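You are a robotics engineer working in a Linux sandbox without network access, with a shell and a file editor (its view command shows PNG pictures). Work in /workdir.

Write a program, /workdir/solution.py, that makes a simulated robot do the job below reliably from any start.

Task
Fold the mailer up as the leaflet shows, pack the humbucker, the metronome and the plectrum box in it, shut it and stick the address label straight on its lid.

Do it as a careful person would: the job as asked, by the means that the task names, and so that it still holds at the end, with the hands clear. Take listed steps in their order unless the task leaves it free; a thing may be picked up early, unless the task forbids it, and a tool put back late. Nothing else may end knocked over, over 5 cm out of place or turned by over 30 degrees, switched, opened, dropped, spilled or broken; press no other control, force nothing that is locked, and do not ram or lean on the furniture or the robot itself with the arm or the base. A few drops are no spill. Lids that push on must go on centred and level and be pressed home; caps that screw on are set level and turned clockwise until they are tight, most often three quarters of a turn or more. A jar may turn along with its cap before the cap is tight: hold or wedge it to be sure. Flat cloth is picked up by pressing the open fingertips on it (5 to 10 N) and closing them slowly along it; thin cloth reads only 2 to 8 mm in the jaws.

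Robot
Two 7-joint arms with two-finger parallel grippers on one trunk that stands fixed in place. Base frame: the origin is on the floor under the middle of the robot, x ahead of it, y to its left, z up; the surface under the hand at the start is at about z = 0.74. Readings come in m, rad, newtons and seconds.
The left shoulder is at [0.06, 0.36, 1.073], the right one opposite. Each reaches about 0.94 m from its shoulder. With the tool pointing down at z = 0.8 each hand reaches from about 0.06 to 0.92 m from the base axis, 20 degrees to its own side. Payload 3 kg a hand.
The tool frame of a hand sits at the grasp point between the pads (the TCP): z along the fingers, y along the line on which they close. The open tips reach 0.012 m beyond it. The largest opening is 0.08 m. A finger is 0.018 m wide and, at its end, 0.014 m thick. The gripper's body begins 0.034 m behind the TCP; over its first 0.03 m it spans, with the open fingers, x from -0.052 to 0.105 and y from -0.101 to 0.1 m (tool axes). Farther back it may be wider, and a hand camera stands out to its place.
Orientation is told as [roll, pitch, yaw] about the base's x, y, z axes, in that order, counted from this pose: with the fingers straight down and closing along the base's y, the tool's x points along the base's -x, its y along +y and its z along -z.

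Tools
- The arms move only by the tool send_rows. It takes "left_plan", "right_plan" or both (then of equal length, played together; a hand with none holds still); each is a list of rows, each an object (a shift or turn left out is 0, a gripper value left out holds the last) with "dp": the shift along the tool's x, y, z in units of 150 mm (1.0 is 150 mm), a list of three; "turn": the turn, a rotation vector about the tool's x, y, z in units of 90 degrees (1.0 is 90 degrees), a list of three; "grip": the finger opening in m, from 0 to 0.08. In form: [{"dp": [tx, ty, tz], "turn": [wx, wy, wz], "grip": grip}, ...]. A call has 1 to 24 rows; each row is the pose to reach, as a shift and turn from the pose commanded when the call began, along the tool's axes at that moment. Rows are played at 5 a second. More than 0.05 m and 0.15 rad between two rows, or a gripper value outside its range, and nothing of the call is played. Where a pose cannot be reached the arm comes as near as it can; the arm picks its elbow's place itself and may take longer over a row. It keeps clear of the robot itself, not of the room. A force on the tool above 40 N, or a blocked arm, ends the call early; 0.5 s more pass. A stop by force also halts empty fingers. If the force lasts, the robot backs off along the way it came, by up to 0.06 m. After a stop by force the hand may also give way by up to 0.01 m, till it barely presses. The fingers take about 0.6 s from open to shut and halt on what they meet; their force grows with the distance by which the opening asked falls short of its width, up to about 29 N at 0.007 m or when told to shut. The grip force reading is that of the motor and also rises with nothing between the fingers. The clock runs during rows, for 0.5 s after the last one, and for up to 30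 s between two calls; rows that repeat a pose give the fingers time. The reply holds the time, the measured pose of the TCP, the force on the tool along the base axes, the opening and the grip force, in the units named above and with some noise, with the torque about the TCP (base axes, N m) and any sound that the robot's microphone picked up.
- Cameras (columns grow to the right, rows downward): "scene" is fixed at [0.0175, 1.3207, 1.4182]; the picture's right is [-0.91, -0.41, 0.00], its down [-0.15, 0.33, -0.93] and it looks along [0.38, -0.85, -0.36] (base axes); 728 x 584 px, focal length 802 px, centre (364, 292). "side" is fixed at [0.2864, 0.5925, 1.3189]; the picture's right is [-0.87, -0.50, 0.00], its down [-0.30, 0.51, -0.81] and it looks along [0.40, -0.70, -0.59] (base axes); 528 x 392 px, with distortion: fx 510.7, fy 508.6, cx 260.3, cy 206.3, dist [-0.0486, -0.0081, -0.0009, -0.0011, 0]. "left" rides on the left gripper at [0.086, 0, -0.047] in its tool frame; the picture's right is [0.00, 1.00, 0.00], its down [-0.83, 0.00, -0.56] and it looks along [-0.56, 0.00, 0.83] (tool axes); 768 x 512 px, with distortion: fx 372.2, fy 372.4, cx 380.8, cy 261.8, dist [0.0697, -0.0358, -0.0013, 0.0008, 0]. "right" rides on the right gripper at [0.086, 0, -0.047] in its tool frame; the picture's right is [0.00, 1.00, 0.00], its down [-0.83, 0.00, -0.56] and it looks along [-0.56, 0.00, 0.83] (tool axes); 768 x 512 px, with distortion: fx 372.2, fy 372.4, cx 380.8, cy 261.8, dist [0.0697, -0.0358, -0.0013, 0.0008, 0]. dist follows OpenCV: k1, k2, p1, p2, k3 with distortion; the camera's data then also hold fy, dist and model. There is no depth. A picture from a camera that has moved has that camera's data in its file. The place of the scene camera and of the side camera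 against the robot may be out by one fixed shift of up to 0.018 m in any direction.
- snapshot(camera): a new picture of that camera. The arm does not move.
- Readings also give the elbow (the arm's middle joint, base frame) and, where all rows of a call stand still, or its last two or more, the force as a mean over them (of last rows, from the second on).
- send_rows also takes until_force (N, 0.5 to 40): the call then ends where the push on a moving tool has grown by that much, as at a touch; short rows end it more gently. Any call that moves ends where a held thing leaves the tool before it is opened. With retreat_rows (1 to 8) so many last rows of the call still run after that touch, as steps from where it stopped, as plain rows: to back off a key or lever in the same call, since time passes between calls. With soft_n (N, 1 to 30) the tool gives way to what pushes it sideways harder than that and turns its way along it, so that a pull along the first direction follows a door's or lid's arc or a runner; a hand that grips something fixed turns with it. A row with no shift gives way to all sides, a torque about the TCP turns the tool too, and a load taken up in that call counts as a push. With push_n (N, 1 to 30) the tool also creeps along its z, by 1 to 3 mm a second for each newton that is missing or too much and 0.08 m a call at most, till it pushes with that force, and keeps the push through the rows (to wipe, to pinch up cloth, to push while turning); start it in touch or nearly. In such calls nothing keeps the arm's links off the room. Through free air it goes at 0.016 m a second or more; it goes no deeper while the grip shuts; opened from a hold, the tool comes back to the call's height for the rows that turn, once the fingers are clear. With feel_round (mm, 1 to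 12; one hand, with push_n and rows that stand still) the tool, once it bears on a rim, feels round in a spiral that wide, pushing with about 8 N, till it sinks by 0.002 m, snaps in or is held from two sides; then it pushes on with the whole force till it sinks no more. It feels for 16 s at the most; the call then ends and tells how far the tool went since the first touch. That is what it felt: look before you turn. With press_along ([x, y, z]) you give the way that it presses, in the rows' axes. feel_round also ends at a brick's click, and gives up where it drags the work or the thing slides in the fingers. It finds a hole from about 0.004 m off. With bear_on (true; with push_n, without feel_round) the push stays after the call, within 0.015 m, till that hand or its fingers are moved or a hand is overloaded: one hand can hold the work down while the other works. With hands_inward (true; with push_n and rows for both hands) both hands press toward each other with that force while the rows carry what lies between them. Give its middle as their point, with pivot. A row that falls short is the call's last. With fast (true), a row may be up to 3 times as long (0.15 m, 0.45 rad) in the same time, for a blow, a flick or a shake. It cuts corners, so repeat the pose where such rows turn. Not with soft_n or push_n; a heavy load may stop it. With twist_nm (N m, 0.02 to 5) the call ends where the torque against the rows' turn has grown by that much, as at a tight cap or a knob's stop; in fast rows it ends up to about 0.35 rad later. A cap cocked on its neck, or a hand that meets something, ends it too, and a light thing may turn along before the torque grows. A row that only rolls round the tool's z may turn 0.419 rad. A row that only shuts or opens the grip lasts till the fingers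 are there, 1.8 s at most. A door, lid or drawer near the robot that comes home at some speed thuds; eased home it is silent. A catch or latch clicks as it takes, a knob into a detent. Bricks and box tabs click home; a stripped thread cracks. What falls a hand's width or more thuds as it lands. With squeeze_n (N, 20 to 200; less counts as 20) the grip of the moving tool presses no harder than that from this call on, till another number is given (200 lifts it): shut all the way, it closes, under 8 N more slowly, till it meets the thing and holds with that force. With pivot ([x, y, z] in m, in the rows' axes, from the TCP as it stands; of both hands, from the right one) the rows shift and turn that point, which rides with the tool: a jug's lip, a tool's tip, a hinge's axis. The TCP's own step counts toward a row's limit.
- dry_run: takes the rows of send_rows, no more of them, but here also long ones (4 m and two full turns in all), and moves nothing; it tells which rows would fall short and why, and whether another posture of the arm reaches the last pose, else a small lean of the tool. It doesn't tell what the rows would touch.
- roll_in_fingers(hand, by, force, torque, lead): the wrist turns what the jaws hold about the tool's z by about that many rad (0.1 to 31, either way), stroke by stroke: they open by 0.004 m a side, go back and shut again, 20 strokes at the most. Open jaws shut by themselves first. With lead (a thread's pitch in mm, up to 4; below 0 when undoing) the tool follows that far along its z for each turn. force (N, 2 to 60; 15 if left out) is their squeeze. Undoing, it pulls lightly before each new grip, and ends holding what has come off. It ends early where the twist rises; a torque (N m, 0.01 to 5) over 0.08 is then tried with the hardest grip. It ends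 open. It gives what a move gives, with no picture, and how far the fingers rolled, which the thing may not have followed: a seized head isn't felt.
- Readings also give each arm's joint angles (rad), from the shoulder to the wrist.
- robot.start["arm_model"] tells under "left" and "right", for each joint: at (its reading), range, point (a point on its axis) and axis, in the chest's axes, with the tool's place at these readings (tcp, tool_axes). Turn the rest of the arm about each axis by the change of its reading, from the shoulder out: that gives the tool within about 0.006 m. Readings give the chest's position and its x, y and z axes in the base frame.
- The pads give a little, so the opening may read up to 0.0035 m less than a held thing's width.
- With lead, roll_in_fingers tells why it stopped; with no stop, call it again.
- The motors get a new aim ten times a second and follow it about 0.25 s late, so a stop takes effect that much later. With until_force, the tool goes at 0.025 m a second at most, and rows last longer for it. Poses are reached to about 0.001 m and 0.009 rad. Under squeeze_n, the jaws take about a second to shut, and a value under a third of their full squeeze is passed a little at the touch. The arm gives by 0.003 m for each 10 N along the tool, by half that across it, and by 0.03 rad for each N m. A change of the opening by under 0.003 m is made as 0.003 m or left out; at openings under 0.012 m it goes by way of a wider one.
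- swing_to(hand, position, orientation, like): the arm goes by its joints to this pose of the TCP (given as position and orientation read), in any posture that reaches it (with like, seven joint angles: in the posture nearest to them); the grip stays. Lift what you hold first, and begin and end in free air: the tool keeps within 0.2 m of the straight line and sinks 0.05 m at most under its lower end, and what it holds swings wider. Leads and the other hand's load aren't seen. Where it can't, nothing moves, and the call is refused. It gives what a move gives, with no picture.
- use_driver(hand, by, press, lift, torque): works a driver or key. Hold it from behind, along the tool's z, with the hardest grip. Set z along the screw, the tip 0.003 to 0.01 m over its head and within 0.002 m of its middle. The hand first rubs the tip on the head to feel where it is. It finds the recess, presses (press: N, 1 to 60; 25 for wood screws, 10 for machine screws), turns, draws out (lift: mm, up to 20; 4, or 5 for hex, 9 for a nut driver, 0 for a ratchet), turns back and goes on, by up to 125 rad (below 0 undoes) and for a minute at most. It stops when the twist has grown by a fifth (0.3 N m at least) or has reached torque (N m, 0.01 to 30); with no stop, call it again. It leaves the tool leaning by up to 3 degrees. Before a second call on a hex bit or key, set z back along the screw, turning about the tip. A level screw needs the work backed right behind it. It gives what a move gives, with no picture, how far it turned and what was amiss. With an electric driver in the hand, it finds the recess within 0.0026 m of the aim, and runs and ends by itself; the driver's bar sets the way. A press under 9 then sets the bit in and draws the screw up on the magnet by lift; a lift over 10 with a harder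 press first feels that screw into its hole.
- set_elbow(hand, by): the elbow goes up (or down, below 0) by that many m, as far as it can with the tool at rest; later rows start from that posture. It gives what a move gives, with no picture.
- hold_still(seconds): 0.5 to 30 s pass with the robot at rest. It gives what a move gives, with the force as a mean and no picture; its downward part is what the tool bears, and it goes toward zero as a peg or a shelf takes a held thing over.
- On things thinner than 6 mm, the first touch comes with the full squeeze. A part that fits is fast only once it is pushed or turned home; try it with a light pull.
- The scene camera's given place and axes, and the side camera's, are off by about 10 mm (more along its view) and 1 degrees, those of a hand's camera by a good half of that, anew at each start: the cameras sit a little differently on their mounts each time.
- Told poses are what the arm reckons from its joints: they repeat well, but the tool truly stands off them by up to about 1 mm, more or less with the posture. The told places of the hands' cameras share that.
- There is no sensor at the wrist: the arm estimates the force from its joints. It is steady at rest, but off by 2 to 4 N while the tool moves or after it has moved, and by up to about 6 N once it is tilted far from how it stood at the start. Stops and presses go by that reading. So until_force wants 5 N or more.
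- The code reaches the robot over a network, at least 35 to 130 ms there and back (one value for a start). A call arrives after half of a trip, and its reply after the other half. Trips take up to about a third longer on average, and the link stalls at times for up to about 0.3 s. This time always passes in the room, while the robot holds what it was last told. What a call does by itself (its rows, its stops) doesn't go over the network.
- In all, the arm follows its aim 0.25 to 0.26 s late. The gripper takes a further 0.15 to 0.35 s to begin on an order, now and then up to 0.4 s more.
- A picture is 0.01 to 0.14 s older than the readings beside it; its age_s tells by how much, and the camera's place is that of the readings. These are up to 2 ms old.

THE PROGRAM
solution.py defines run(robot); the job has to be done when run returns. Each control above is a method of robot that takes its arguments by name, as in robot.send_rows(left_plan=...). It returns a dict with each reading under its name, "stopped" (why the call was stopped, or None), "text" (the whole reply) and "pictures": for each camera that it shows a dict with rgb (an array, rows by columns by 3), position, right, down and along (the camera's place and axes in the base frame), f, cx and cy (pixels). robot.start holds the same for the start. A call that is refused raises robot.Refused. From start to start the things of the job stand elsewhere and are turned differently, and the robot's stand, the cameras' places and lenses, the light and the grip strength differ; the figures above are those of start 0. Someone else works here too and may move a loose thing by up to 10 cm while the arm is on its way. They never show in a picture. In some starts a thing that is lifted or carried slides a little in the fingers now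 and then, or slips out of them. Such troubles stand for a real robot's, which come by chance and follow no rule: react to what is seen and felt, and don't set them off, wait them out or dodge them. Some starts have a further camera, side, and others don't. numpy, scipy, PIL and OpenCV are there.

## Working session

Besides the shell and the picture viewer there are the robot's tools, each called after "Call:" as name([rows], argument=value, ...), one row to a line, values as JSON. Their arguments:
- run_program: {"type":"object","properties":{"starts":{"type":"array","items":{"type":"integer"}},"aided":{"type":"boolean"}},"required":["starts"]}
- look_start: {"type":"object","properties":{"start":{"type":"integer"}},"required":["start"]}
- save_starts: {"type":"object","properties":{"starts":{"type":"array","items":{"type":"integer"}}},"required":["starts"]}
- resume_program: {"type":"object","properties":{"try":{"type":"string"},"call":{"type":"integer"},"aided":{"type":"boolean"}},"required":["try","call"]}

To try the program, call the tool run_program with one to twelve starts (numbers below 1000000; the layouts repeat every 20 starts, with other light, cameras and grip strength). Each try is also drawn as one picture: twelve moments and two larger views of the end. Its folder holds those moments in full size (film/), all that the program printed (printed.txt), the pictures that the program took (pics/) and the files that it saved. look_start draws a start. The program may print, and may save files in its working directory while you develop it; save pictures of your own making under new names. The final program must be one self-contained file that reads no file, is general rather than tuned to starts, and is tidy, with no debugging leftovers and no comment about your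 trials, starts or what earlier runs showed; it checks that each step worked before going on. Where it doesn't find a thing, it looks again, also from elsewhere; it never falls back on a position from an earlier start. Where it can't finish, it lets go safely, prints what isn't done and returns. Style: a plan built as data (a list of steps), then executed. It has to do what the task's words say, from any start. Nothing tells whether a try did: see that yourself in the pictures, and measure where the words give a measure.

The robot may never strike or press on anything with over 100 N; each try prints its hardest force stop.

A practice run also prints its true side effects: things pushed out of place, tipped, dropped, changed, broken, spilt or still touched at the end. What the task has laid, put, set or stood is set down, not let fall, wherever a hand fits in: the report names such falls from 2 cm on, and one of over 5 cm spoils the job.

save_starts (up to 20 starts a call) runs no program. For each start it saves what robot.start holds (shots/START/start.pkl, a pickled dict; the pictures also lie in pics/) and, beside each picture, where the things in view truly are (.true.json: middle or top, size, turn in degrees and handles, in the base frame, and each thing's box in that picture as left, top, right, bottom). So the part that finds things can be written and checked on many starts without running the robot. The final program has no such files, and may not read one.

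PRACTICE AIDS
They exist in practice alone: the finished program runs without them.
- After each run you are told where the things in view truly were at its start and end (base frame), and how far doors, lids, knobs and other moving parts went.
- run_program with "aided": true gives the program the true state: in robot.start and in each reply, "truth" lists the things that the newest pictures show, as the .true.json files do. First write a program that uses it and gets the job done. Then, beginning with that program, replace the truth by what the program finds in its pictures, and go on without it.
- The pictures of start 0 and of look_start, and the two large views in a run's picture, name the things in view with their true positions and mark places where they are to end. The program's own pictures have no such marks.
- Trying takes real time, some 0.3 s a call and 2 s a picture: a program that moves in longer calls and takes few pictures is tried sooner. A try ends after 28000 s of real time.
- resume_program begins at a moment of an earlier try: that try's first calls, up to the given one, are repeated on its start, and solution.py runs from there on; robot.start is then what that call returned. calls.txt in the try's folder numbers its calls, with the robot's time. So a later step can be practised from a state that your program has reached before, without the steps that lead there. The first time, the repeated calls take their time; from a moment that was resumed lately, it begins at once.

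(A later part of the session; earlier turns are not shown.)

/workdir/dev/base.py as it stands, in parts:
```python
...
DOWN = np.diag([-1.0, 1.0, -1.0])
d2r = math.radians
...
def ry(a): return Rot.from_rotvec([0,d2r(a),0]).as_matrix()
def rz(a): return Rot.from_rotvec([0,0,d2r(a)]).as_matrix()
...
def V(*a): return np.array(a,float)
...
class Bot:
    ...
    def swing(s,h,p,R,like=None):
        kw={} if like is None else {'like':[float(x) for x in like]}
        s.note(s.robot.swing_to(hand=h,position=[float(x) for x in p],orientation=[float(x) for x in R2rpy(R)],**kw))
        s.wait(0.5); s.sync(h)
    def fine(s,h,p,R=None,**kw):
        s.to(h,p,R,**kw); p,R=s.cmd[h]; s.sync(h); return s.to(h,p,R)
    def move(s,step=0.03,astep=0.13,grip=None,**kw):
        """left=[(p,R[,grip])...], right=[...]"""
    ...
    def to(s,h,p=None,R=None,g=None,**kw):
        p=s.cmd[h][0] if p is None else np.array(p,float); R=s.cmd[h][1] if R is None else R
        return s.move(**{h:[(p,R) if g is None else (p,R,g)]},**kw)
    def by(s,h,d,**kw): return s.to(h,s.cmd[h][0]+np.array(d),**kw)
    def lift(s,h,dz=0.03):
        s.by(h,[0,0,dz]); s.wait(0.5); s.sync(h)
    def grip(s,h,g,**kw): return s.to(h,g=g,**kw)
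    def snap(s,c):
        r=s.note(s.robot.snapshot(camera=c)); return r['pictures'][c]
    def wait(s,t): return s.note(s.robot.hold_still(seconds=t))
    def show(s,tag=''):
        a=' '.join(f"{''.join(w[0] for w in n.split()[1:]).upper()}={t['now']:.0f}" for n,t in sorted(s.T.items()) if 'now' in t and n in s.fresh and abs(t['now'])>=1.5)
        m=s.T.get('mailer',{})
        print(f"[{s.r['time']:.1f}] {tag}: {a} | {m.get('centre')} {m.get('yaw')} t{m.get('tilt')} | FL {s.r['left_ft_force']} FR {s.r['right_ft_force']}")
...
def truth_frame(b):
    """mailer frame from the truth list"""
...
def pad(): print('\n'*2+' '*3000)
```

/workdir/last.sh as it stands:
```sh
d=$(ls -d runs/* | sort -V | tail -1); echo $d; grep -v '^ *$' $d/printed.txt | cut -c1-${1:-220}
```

```bash
cd /workdir; ./last.sh
```

```text
runs/010_start1
vert open 3 touch z 0.755 F [-2.2 -2.1  7.7]
    (0, -0.02, 0) hand [  0.4 -19.5  -0.1] blank [ 1. -5.  0.] -91.0 F [-0.9  2.6  6.2]
    (0, 0.02, 0) hand [-0.1 18.8  0.2] blank [1. 6. 0.] -91.0 F [-0.2 -1.9  7.1]
   >> ['stopped in row 2 (right hand): the force on the tool passed its limit at 40 N (the readings are from after the stop); the commanded pose is now the measured one']
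    (-0.02, 0, 0) hand [-0.5  0.   0. ] blank [-1.  0.  0.] -91.0 F [-1.4  1.1  1.3]
    (0.02, 0, 0) hand [20.5 -0.1  0.1] blank [2. 0. 1.] -91.0 F [-0.8 -1.9 -1.9]
vert open 7 touch z 0.7549 F [-6.2 -2.4 16.1]
    (0, -0.02, 0) hand [  0.3 -16.5   0. ] blank [ 1. -8.  0.] -91.0 F [-1.   5.6 15.1]
   >> ['stopped in row 5 (right hand): the force on the tool passed its limit at 40 N (the readings are from after the stop); the commanded pose is now the measured one']
    (0, 0.02, 0) hand [0.7 1.5 0.3] blank [0. 2. 0.] -91.0 F [1.3 1.  2.1]
    (-0.02, 0, 0) hand [-18.9   0.    0. ] blank [-1.  0.  0.] -91.0 F [0.1 1.3 1.7]
    (0.02, 0, 0) hand [19.5 -0.6  0. ] blank [1. 0. 0.] -91.0 F [-1.1 -1.   1.9]
vert shut 4 touch z 0.7549 F [-2.9 -1.4  9.4]
    (0, -0.02, 0) hand [  0.2 -18.3   0.3] blank [  2. -11.   0.] -91.0 F [-1.   4.7  9.8]
   >> ['stopped in row 9 (right hand): the force on the tool passed its limit at 40 N (the readings are from after the stop); the commanded pose is now the measured one']
    (0, 0.02, 0) hand [-0.6 12.5 -0.2] blank [0. 8. 0.] -91.0 F [ 0.3 -0.5  3.7]
    (-0.02, 0, 0) hand [-19.    0.3   0.5] blank [-1.  0.  1.] -91.0 F [ 0.2 -0.3  1.6]
    (0.02, 0, 0) hand [19.9 -0.5 -0.4] blank [ 1.  0. -1.] -91.0 F [1.1 0.2 1.6]
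pitch+25 4 touch z 0.7575 F [-4.5 -1.9  9.6]
    (0, -0.02, 0) hand [  0.8 -18.1   0.3] blank [  1. -12.   0.] -91.0 F [-0.6  4.7  7.2]
    (0, 0.02, 0) hand [ 1.2 16.6 -0.5] blank [ 0. 12.  0.] -91.0 F [ 0.6 -3.5 10.2]
    (-0.02, 0, 0) hand [-19.6   1.8   0.3] blank [-16.   2.   0.] -91.0 F [ 5.1 -0.8  9.8]
   >> ['stopped in row 10 (right hand): the force on the tool passed its limit at 40 N (the readings are from after the stop); the commanded pose is now the measured one']
    (0.02, 0, 0) hand [16.2  1.1 -0.1] blank [14.  1.  0.] -91.0 F [-0.1  0.7  2. ]
pitch-12 4 touch z 0.7565 F [-1.7 -1.9 10.6]
    (0, -0.02, 0) hand [ -0.1 -17.3   0. ] blank [  1. -10.   0.] -91.0 F [0.4 5.3 7.9]
    (0, 0.02, 0) hand [ 0.8 15.9  0. ] blank [ 1. 10.  0.] -91.0 F [ 0.7 -2.7 12. ]
    (-0.02, 0, 0) hand [-18.4   2.3  -0.1] blank [-16.   1.   0.] -91.0 F [5.3 0.4 9.8]
    (0.02, 0, 0) hand [16.4  0.3  0.1] blank [15.  1.  0.] -91.0 F [-5.1  1.6 11.8]
roll 15 shut 4 touch z 0.7571 F [-4.2 -2.9 10. ]
    (0, -0.02, 0) hand [ -0.3 -18.   -0.1] blank [  0. -13.   0.] -90.0 F [-3.1  2.1  8.6]
    (0, 0.02, 0) hand [ 0.3 16.7  0.1] blank [ 2. 12.  0.] -90.0 F [-1.3 -5.5  8.6]
    (-0.02, 0, 0) hand [-18.3   1.4  -0.1] blank [-12.   2.   0.] -90.0 F [ 3.2 -2.5  9.1]
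    (0.02, 0, 0) hand [16.5  0.3 -0.1] blank [13.  1.  0.] -90.0 F [-6.1 -1.2 11.1]
```

```bash
cd /workdir; cat > dev/e6.py <<'E'
def run(robot):
    b=Bot(robot)
    O=V(0.521,-0.018,0.74); M=rz(-91.45)
    W=lambda u,v,z: O+M@V(u,v,z)/1000
    b.swing('left',[0.40,0.35,1.0],DOWN)
    b.grip('left',0)
    Rr=rz(-1.45)@ry(30)@DOWN
    b.to('right',W(60,-20,120),Rr,g=0.07)
    b.fine('right',W(60,-20,24))
    b.to('right',W(60,-20,10),until_force=6,step=0.001)
    b.to('right',push_n=25,bear_on=True); b.wait(1)
    Rl=rz(-1.45)@ry(-30)@DOWN
    b.to('left',W(-60,-140,100),Rl); 
    b.fine('left',W(-60,-130,-10)); b.snap('left')
    def tcp(ang,r=42):
        a=d2r(ang); v=-51.5-r*math.cos(a)-1.5*math.sin(a); z=1.5+r*math.sin(a)-1.5*math.cos(a)
        return W(-60,v,z)-Rl@V(-0.009,0,0.012)
    for a,r in [(-20,50),(-10,46),(0,44),(10,42),(20,42),(30,42),(45,42),(60,42),(80,42)]:
        b.to('left',tcp(a,r),step=0.003); b.show(f'a {a}')
    b.by('left',[-0.05,0,0],step=0.005); b.show('off')
    b.lift('left',0.1); b.lift('right',0.1); O,M=truth_frame(b)
    Rr=M@rz(180)@DOWN
    b.to('right',W(185,0,100),Rr,g=0.065); b.fine('right',W(185,0,20))
    b.to('right',W(185,0,10),until_force=6,step=0.001)
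    b.to('right',push_n=30,bear_on=True); b.wait(1); b.show('press')
    Rl=M@rz(90)@DOWN
    def tcp(ang,r=42):
        a=d2r(ang); v=-51.5-r*math.cos(a)-1.5*math.sin(a); z=1.5+r*math.sin(a)-1.5*math.cos(a)
        if ang<90: v=-51.5-53*math.cos(a)-1.5*math.sin(a); z=1.5+r*math.sin(a)-5*math.cos(a)
        return W(0,v,z)-Rl@V(-0.009,0,0.012)
    def back(ang,r=42):
        a=d2r(ang); v=-51.5-r*math.cos(a)+1.5*math.sin(a); z=1.5+r*math.sin(a)+1.5*math.cos(a)
        if ang>90: v=-51.5-53*math.cos(a)+1.5*math.sin(a)
        return W(0,v,z)-Rl@V(0.009,0,0.012)
    b.to('left',tcp(25)+V(0,0,0.1),Rl,g=0.05); b.fine('left',tcp(25)); b.snap('left')
    def fwd(top,hold=0):
        b.to('left',tcp(25)+V(0,0,0.06)); b.to('left',tcp(25))
        b.move(left=[(tcp(a),Rl) for a in np.linspace(25,top,24)])
        if hold: b.wait(hold)
        b.show(f'at {top} {hold}')
        b.move(left=[(tcp(a),Rl) for a in np.linspace(top,25,24)]); b.show('    release')
        b.to('left',tcp(25)+V(0,0,0.06))
    def rev(low,hold=0):
        b.to('left',back(115)+V(0,0,0.04)); b.to('left',back(115))
        b.move(left=[(back(a),Rl) for a in np.linspace(115,low,24)])
        if hold: b.wait(hold)
        b.show(f'back at {low} {hold}')
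        b.move(left=[(back(a),Rl) for a in np.linspace(low,115,24)]); b.show('    release')
        b.to('left',back(115)+V(0,0,0.04))
    fwd(100); fwd(100); fwd(100,30); fwd(140); fwd(140,30); fwd(150); fwd(160); fwd(170); fwd(177)
    b.wait(30); b.show('wait')
    rev(75); rev(60); rev(45); rev(30); rev(5); fwd(90); fwd(120); fwd(150)
    pad()
E
cat dev/base.py dev/e6.py > solution.py
```

```text
(no output)
```

Call:
run_program(starts=[1], aided=true)

```text
start 1: the program ran to its end; ended at 371 s after 125 calls; force stops 1, the hardest at 42 N; side effects: po mailer right roll is still touched; po mailer right inner is still touched; picture: runs/011_start1/film.png
truly, at the start (base frame, m): mailer middle [0.521, -0.018, 0.741], turned -91.0 degrees; humbucker middle [0.586, 0.333, 0.75], turned 125.0 degrees; mailer inside top [0.525, -0.018, 0.743], turned -91.0 degrees; metronome middle [0.635, 0.217, 0.749], turned 26.0 degrees; plectrum box middle [0.737, 0.342, 0.749], turned 141.0 degrees; address label middle [0.647, -0.33, 0.816], turned -109.0 degrees; power lead middle [0.575, 0.472, 0.742]; power plug middle [0.687, 0.451, 0.745], turned 90.0 degrees; power plug middle [0.687, 0.493, 0.745], turned 90.0 degrees; patch lead middle [0.573, 0.558, 0.743]; patch plug middle [0.694, 0.537, 0.746], turned 90.0 degrees; mailer right back ear middle [0.594, -0.137, 0.741], turned to 0.0 degrees (shut 90.0, open 0.0); mailer right wall top middle [0.517, -0.172, 0.741], turned to 0.0 degrees (shut 90.0, open 0.0); mailer right inner wall middle [0.516, -0.201, 0.741], turned to 0.0 degrees (shut 90.0, open 0.0); mailer right lid wing middle [0.673, -0.128, 0.741], turned to 0.0 degrees (shut 90.0, open 0.0); patch plug middle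 [0.694, 0.579, 0.746], turned 90.0 degrees
truly, at the end (base frame, m): mailer middle [0.576, -0.037, 0.742], turned -105.0 degrees; humbucker middle [0.586, 0.333, 0.75], turned 125.0 degrees; mailer inside top [0.58, -0.038, 0.743], turned -105.0 degrees; metronome middle [0.635, 0.217, 0.749], turned 26.0 degrees; plectrum box middle [0.737, 0.342, 0.749], turned 141.0 degrees; address label middle [0.647, -0.33, 0.816], turned -109.0 degrees; mailer right inner wall middle [0.528, -0.214, 0.741], turned to 0.1 degrees (shut 90.0, open 0.0); mailer right wall top middle [0.536, -0.186, 0.741], turned to -0.1 degrees (shut 90.0, open 0.0); mailer right outer wall middle [0.543, -0.157, 0.742], turned to -0.0 degrees (shut 90.0, open 0.0); mailer right front ear middle [0.492, -0.135, 0.766], turned to -2.0 degrees (shut 90.0, open 0.0); mailer right back ear middle [0.619, -0.17, 0.742], turned to 0.0 degrees (shut 90.0, open 0.0); mailer front wall middle [0.523, -0.022, 0.767], turned to 81.5 degrees (shut 90.0, open 0.0); mailer right lid wing middle [0.698, -0.18, 0.742], turned to 0.0 degrees (shut 90.0, open 0.0); mailer left front ear middle [0.553, 0.091, 0.766], turned to -2.0 degrees (shut 90.0, open 0.0); mailer back wall middle [0.652, -0.057, 0.742], turned to 0.0 degrees (shut 90.0, open 0.0); label feeder middle [0.697, -0.347, 0.777], turned -109.0 degrees
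truly, parts that move: mailer right back ear turns from 90 (shut) to 0 (open) degrees: 0 at the start, 0 to 0.1 on the way, 0 at the end; mailer right wall top turns from 90 (shut) to 0 (open) degrees: 0 at the start, -0.7 to 0 on the way, -0.1 at the end; mailer right inner wall turns from 90 (shut) to 0 (open) degrees: 0 at the start, 0 to 0.8 on the way, 0.1 at the end; mailer right lid wing turns from 90 (shut) to 0 (open) degrees: 0 at the start, 0 to 0.1 on the way, 0 at the end; mailer right outer wall turns from 90 (shut) to 0 (open) degrees: -0 at the start, -0.1 to 0.1 on the way, -0 at the end; mailer left inner wall turns from 90 (shut) to 0 (open) degrees: 0 at the start, 0 to 0 on the way, 0 at the end; mailer back wall turns from 90 (shut) to 0 (open) degrees: -0 at the start, -0 to 0.1 on the way, 0 at the end; mailer left wall top turns from 90 (shut) to 0 (open) degrees: 0 at the start, 0 to 0.1 on the way, 0 at the end
```

```bash
cd /workdir; ./last.sh
```

```text
runs/011_start1
[20.0] a -20:  | [0.521, -0.018, 0.741] -92.0 t0 | FL [-1.1, 0.2, 0.5] FR [3.9, -2.2, 25.9]
[21.3] a -10: FW=5 | [0.521, -0.018, 0.741] -92.0 t0 | FL [-2.2, 1.1, -1.3] FR [4.1, -2.2, 25.7]
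[22.4] a 0: FW=12 | [0.521, -0.018, 0.741] -92.0 t0 | FL [-1.3, 0.7, -2.8] FR [4.1, -2.3, 25.6]
[23.6] a 10: FW=19 | [0.521, -0.017, 0.741] -92.0 t0 | FL [-3.8, 2.3, -3.5] FR [4.4, -1.7, 25.4]
[24.7] a 20: FW=27 | [0.521, -0.017, 0.741] -92.0 t0 | FL [-4.7, 2.1, -3.6] FR [4.7, -2.0, 25.2]
[25.8] a 30: FW=35 | [0.521, -0.017, 0.741] -92.0 t0 | FL [-4.1, 0.5, -3.2] FR [4.7, -1.7, 25.5]
[27.2] a 45: FW=47 | [0.521, -0.017, 0.741] -92.0 t0 | FL [-4.2, 1.4, -1.5] FR [4.7, -1.7, 25.2]
[28.5] a 60: FW=58 | [0.521, -0.017, 0.741] -92.0 t0 | FL [-4.8, 3.0, -0.2] FR [4.6, -1.7, 25.3]
[30.0] a 80: FW=77 | [0.521, -0.017, 0.741] -92.0 t0 | FL [-7.3, 1.2, 0.8] FR [4.9, -1.0, 25.3]
[32.6] off: FW=36 | [0.521, -0.017, 0.741] -92.0 t0 | FL [0.8, 1.8, -0.8] FR [4.9, -1.6, 25.5]
[46.5] press: FW=36 | [0.52, -0.018, 0.742] -92.0 t0 | FL [0.7, 2.3, 0.1] FR [-7.0, -3.3, 31.3]
[57.6] at 100 0: FW=94 | [0.521, -0.018, 0.741] -92.0 t0 | FL [-7.6, 2.0, 0.3] FR [-5.5, -4.7, 30.7]
[62.9]     release: FW=47 | [0.521, -0.018, 0.742] -92.0 t0 | FL [0.3, 0.6, 2.4] FR [-5.6, -4.7, 30.4]
[70.9] at 100 0: FW=96 | [0.521, -0.018, 0.742] -92.0 t0 | FL [-4.0, 1.2, 0.8] FR [-4.8, -4.4, 30.7]
[76.2]     release: FW=50 | [0.521, -0.018, 0.742] -92.0 t0 | FL [0.0, 1.6, 1.6] FR [-5.1, -4.4, 30.9]
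[114.7] at 100 30: FW=95 | [0.522, -0.017, 0.742] -92.0 t0 | FL [-2.7, 1.5, 0.9] FR [-3.7, -3.8, 30.4]
[120.0]     release: FW=56 | [0.522, -0.017, 0.742] -92.0 t0 | FL [1.6, 2.9, 1.4] FR [-3.8, -3.6, 30.1]
[128.0] at 140 0: FW=135 | [0.522, -0.017, 0.741] -92.0 t0 | FL [-4.2, -1.8, 5.3] FR [-3.4, -3.5, 30.4]
[133.3]     release: FW=69 | [0.522, -0.017, 0.742] -92.0 t0 | FL [-0.6, 1.7, 0.5] FR [-3.5, -3.5, 30.0]
[171.8] at 140 30: FW=135 | [0.522, -0.017, 0.742] -92.0 t0 | FL [-0.7, 3.1, 4.9] FR [-2.4, -3.6, 29.7]
[177.3]     release: FW=80 | [0.522, -0.017, 0.742] -92.0 t0 | FL [0.5, 0.1, 3.1] FR [-2.7, -3.3, 29.7]
[185.2] at 150 0: FW=140 LFE=-5 RFE=-5 | [0.523, -0.017, 0.741] -92.0 t0 | FL [-7.5, 2.1, 13.0] FR [-1.3, -3.3, 28.9]
[190.6]     release: FW=82 | [0.523, -0.017, 0.742] -92.0 t0 | FL [-0.3, 0.6, 1.1] FR [-2.0, -3.4, 29.9]
[198.5] at 160 0: FW=143 LFE=-9 RFE=-9 | [0.524, -0.017, 0.741] -93.0 t0 | FL [-14.1, 9.1, 25.2] FR [-0.1, -3.5, 28.3]
[203.9]     release: FW=83 LFE=-2 RFE=-2 | [0.524, -0.017, 0.742] -93.0 t0 | FL [1.0, 1.0, 1.0] FR [-1.6, -3.1, 29.1]
   >> ['stopped in row 24 (left hand): the force on the tool passed its limit at 42 N (the readings are from after the stop); the commanded pose is now the measured one']
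[212.0] at 170 0: FW=139 LFE=-5 RFE=-5 | [0.532, -0.019, 0.741] -94.0 t0 | FL [-0.8, 1.3, 6.9] FR [-1.1, -2.0, 4.5]
[217.6]     release: FW=84 LFE=-2 RFE=-2 | [0.533, -0.019, 0.742] -94.0 t0 | FL [0.4, 1.8, 0.4] FR [-1.8, -1.3, 5.6]
[225.6] at 177 0: FW=106 LFE=-2 RFE=-2 | [0.567, -0.03, 0.741] -103.0 t0 | FL [-1.6, 1.2, 5.3] FR [-0.1, -0.9, 4.7]
[230.9]     release: FW=84 LFE=-2 RFE=-2 | [0.567, -0.03, 0.742] -103.0 t0 | FL [-0.1, 1.4, 0.4] FR [0.0, -0.9, 4.7]
[262.4] wait: FW=84 LFE=-2 RFE=-2 | [0.567, -0.03, 0.742] -103.0 t0 | FL [1.5, 0.2, 0.8] FR [0.3, -0.6, 4.3]
[270.0] back at 75 0: FW=67 LFE=-2 RFE=-2 | [0.576, -0.037, 0.742] -105.0 t0 | FL [-0.3, -2.1, 1.9] FR [0.4, -2.1, 3.6]
[275.3]     release: FW=81 LFE=-2 RFE=-2 | [0.576, -0.037, 0.742] -105.0 t0 | FL [0.9, 1.2, 0.8] FR [0.0, -1.7, 3.9]
[283.3] back at 60 0: FW=82 LFE=-2 RFE=-2 | [0.577, -0.037, 0.742] -105.0 t0 | FL [0.7, -0.4, -0.4] FR [-0.2, -1.4, 3.9]
[288.6]     release: FW=82 LFE=-2 RFE=-2 | [0.577, -0.037, 0.742] -105.0 t0 | FL [0.8, -0.1, 0.3] FR [0.1, -1.1, 4.0]
[296.6] back at 45 0: FW=82 LFE=-2 RFE=-2 | [0.577, -0.037, 0.742] -105.0 t0 | FL [2.2, 1.3, 0.2] FR [0.1, -1.0, 3.9]
[301.9]     release: FW=82 LFE=-2 RFE=-2 | [0.577, -0.037, 0.742] -105.0 t0 | FL [0.3, -0.6, -0.5] FR [0.1, -0.8, 3.9]
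[310.0] back at 30 0: FW=82 LFE=-2 RFE=-2 | [0.577, -0.037, 0.742] -105.0 t0 | FL [-1.5, 1.2, 1.6] FR [0.3, -1.1, 3.8]
[315.3]     release: FW=82 LFE=-2 RFE=-2 | [0.577, -0.037, 0.742] -105.0 t0 | FL [-0.8, 2.5, 1.3] FR [-0.3, -1.3, 5.2]
[323.3] back at 5 0: FW=82 LFE=-2 RFE=-2 | [0.577, -0.037, 0.742] -105.0 t0 | FL [-0.8, 0.8, 0.7] FR [0.4, -0.9, 4.0]
[328.6]     release: FW=82 LFE=-2 RFE=-2 | [0.577, -0.037, 0.742] -105.0 t0 | FL [0.3, 0.1, 0.0] FR [0.0, -1.3, 4.8]
[337.3] at 90 0: FW=82 LFE=-2 RFE=-2 | [0.576, -0.037, 0.742] -105.0 t0 | FL [-0.3, 2.0, 0.8] FR [0.2, -1.4, 4.2]
[342.7]     release: FW=82 LFE=-2 RFE=-2 | [0.576, -0.037, 0.742] -105.0 t0 | FL [1.1, 1.4, 1.6] FR [0.1, -1.5, 4.3]
[350.8] at 120 0: FW=82 LFE=-2 RFE=-2 | [0.576, -0.037, 0.742] -105.0 t0 | FL [0.6, 0.1, 1.1] FR [0.4, -1.3, 3.8]
[356.1]     release: FW=82 LFE=-2 RFE=-2 | [0.576, -0.037, 0.742] -105.0 t0 | FL [-0.9, 2.6, 3.2] FR [0.2, -1.7, 3.6]
[364.1] at 150 0: FW=82 LFE=-2 RFE=-2 | [0.576, -0.037, 0.742] -105.0 t0 | FL [-2.4, -0.6, 1.5] FR [0.0, -1.2, 4.4]
[369.4]     release: FW=82 LFE=-2 RFE=-2 | [0.576, -0.037, 0.742] -105.0 t0 | FL [0.2, 1.3, 1.1] FR [0.2, -1.2, 4.0]
```

```bash
cd /workdir; ls; ls dev runs v; cat dev/base.py; cat last.sh; cat dump.py
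```

```text
dev
dump.py
last.sh
pics
runs
shots
solution.py
start0
v
dev:
base.py
camutil.py
e1.py
e2.py
e3.py
e4.py
e5.py
e6.py
geomfit.py
mont.py
r1.py

runs:
002_start1
003_start1
004_start1
005_start1
006_start1
007_start1
008_start1
009_start1
010_start1
011_start1

v:
a.png
b.png
m0.png
m12.png
m16.png
m4.png
m8.png
sc.png
import math, os, pickle, time
import numpy as np, cv2
from scipy.spatial.transform import Rotation as Rot, Slerp

DOWN = np.diag([-1.0, 1.0, -1.0])
d2r = math.radians
def rx(a): return Rot.from_rotvec([d2r(a),0,0]).as_matrix()
def ry(a): return Rot.from_rotvec([0,d2r(a),0]).as_matrix()
def rz(a): return Rot.from_rotvec([0,0,d2r(a)]).as_matrix()
def rpy2R(o): return Rot.from_euler('xyz', o).as_matrix() @ DOWN
def R2rpy(R): return Rot.from_matrix(R @ DOWN).as_euler('xyz')
def rotvec(R): return Rot.from_matrix(R).as_rotvec()
def V(*a): return np.array(a,float)
np.set_printoptions(precision=4,suppress=True,linewidth=200)
HANDS=('left','right')

class Bot:
    def __init__(s,robot):
        s.robot=robot; s.r=robot.start; s.cmd={}; s.T={}
        s.note(robot.start)
        for h in HANDS: s.sync(h)
    def note(s,r):
        if 'left_position' in r: s.r=r
        s.fresh=set()
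        for t in r.get('truth',[]) or []:
            s.T[t['name']]=t; s.fresh.add(t['name'])
        return r
    def pose(s,h): return np.array(s.r[h+'_position']), rpy2R(s.r[h+'_orientation'])
    def force(s,h): return np.array(s.r[h+'_ft_force'])
    def sync(s,h): s.cmd[h]=s.pose(h)
    def swing(s,h,p,R,like=None):
        kw={} if like is None else {'like':[float(x) for x in like]}
        s.note(s.robot.swing_to(hand=h,position=[float(x) for x in p],orientation=[float(x) for x in R2rpy(R)],**kw))
        s.wait(0.5); s.sync(h)
    def fine(s,h,p,R=None,**kw):
        s.to(h,p,R,**kw); p,R=s.cmd[h]; s.sync(h); return s.to(h,p,R)
    def move(s,step=0.03,astep=0.13,grip=None,**kw):
        """left=[(p,R[,grip])...], right=[...]"""
        paths={h:kw.pop(h) for h in HANDS if h in kw}
        n=max(len(p) for p in paths.values())
        rows={h:[] for h in paths}
        cur={h:s.cmd[h] for h in paths}
        for i in range(n):
            tg={h:paths[h][min(i,len(paths[h])-1)] for h in paths}
            k=1
            for h in paths:
                k=max(k,math.ceil(np.linalg.norm(tg[h][0]-cur[h][0])/step-1e-6),math.ceil(np.linalg.norm(rotvec(cur[h][1].T@tg[h][1]))/astep-1e-6))
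            for h in paths:
                w=rotvec(cur[h][1].T@tg[h][1])
                for j in range(1,k+1):
                    rows[h].append((cur[h][0]+(tg[h][0]-cur[h][0])*j/k,cur[h][1]@Rot.from_rotvec(w*j/k).as_matrix(),tg[h][2] if len(tg[h])>2 else None))
                cur[h]=tg[h][:2]
        N=len(next(iter(rows.values())))
        for a in range(0,N,24):
            plans={}
            for h in rows:
                p0,R0=s.cmd[h]; pl=[]
                for p,R,g in rows[h][a:a+24]:
                    d={'dp':[float(x) for x in R0.T@(p-p0)/0.15],'turn':[float(x) for x in rotvec(R0.T@R)/(math.pi/2)]}
                    if g is not None: d['grip']=float(g)
                    pl.append(d)
                plans[h+'_plan']=pl
            r=s.note(s.robot.send_rows(**plans,**kw))
            extra=[l for l in r['text'].split('\n') if not l.startswith(('left_','right_','chest','time','left joints allow','right joints allow','truth','stops so far')) and 'as much as was asked' not in l]
            if extra: print('   >>',extra)
            for h in rows: s.cmd[h]=rows[h][a:a+24][-1][:2]
            if r['stopped'] or 'push_n' in kw or 'soft_n' in kw:
                for h in rows: s.sync(h)
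                if r['stopped']: return r
        return r
    def to(s,h,p=None,R=None,g=None,**kw):
        p=s.cmd[h][0] if p is None else np.array(p,float); R=s.cmd[h][1] if R is None else R
        return s.move(**{h:[(p,R) if g is None else (p,R,g)]},**kw)
    def by(s,h,d,**kw): return s.to(h,s.cmd[h][0]+np.array(d),**kw)
    def lift(s,h,dz=0.03):
        s.by(h,[0,0,dz]); s.wait(0.5); s.sync(h)
    def grip(s,h,g,**kw): return s.to(h,g=g,**kw)
    def snap(s,c):
        r=s.note(s.robot.snapshot(camera=c)); return r['pictures'][c]
    def wait(s,t): return s.note(s.robot.hold_still(seconds=t))
    def show(s,tag=''):
        a=' '.join(f"{''.join(w[0] for w in n.split()[1:]).upper()}={t['now']:.0f}" for n,t in sorted(s.T.items()) if 'now' in t and n in s.fresh and abs(t['now'])>=1.5)
        m=s.T.get('mailer',{})
        print(f"[{s.r['time']:.1f}] {tag}: {a} | {m.get('centre')} {m.get('yaw')} t{m.get('tilt')} | FL {s.r['left_ft_force']} FR {s.r['right_ft_force']}")
    def where(s,h):
        print('   ',h,s.r[h+'_position'],np.round(np.degrees(s.r[h+'_orientation']),1),'cmd err',np.round((s.pose(h)[0]-s.cmd[h][0])*1000,1),'w',s.r[h+'_gripper_width'],'q',s.r[h+'_joint angles'])

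def truth_frame(b):
    """mailer frame from the truth list"""
    m=b.T['mailer']; O=np.array(m['centre']); yaw=m['yaw']
    best=[]
    for n,(u,v) in {'mailer left inner wall':(-158,0),'mailer right inner wall':(158,0),'mailer left wall top':(-151.1,0),'mailer right wall top':(151.1,0),'mailer left outer wall':(-98.3,0),'mailer right outer wall':(98.3,0)}.items():
        if n in b.fresh:
            d=np.array(b.T[n]['pivot'])-O
            if np.hypot(*d[:2])>0.08:
                a=math.degrees(math.atan2(d[1],d[0]))+(180 if u<0 else 0)
                best.append((a-yaw+180)%360-180)
    if best: yaw+=float(np.clip(np.mean(best),-0.5,0.5))
    O[2]=0.74
    return O,rz(yaw)
def pad(): print('\n'*2+' '*3000)
d=$(ls -d runs/* | sort -V | tail -1); echo $d; grep -v '^ *$' $d/printed.txt | cut -c1-${1:-220}
import json,glob,pickle,numpy as np
for s in range(20):
    T={}
    for f in glob.glob(f'shots/{s}/pics/*.true.json'):
        for t in json.load(open(f))['things']: T.setdefault(t['name'],t)
    st=pickle.load(open(f'shots/{s}/start.pkl','rb'))
    print('==',s,list(st['pictures']),st['left_position'],st['right_position'],st['chest position'],st['pictures']['scene']['position'])
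    for n,t in T.items():
        if 'moves' not in t and n!='mailer inside': print('   ',n,t.get('centre',t.get('top')),t.get('size'),t.get('yaw'))
```

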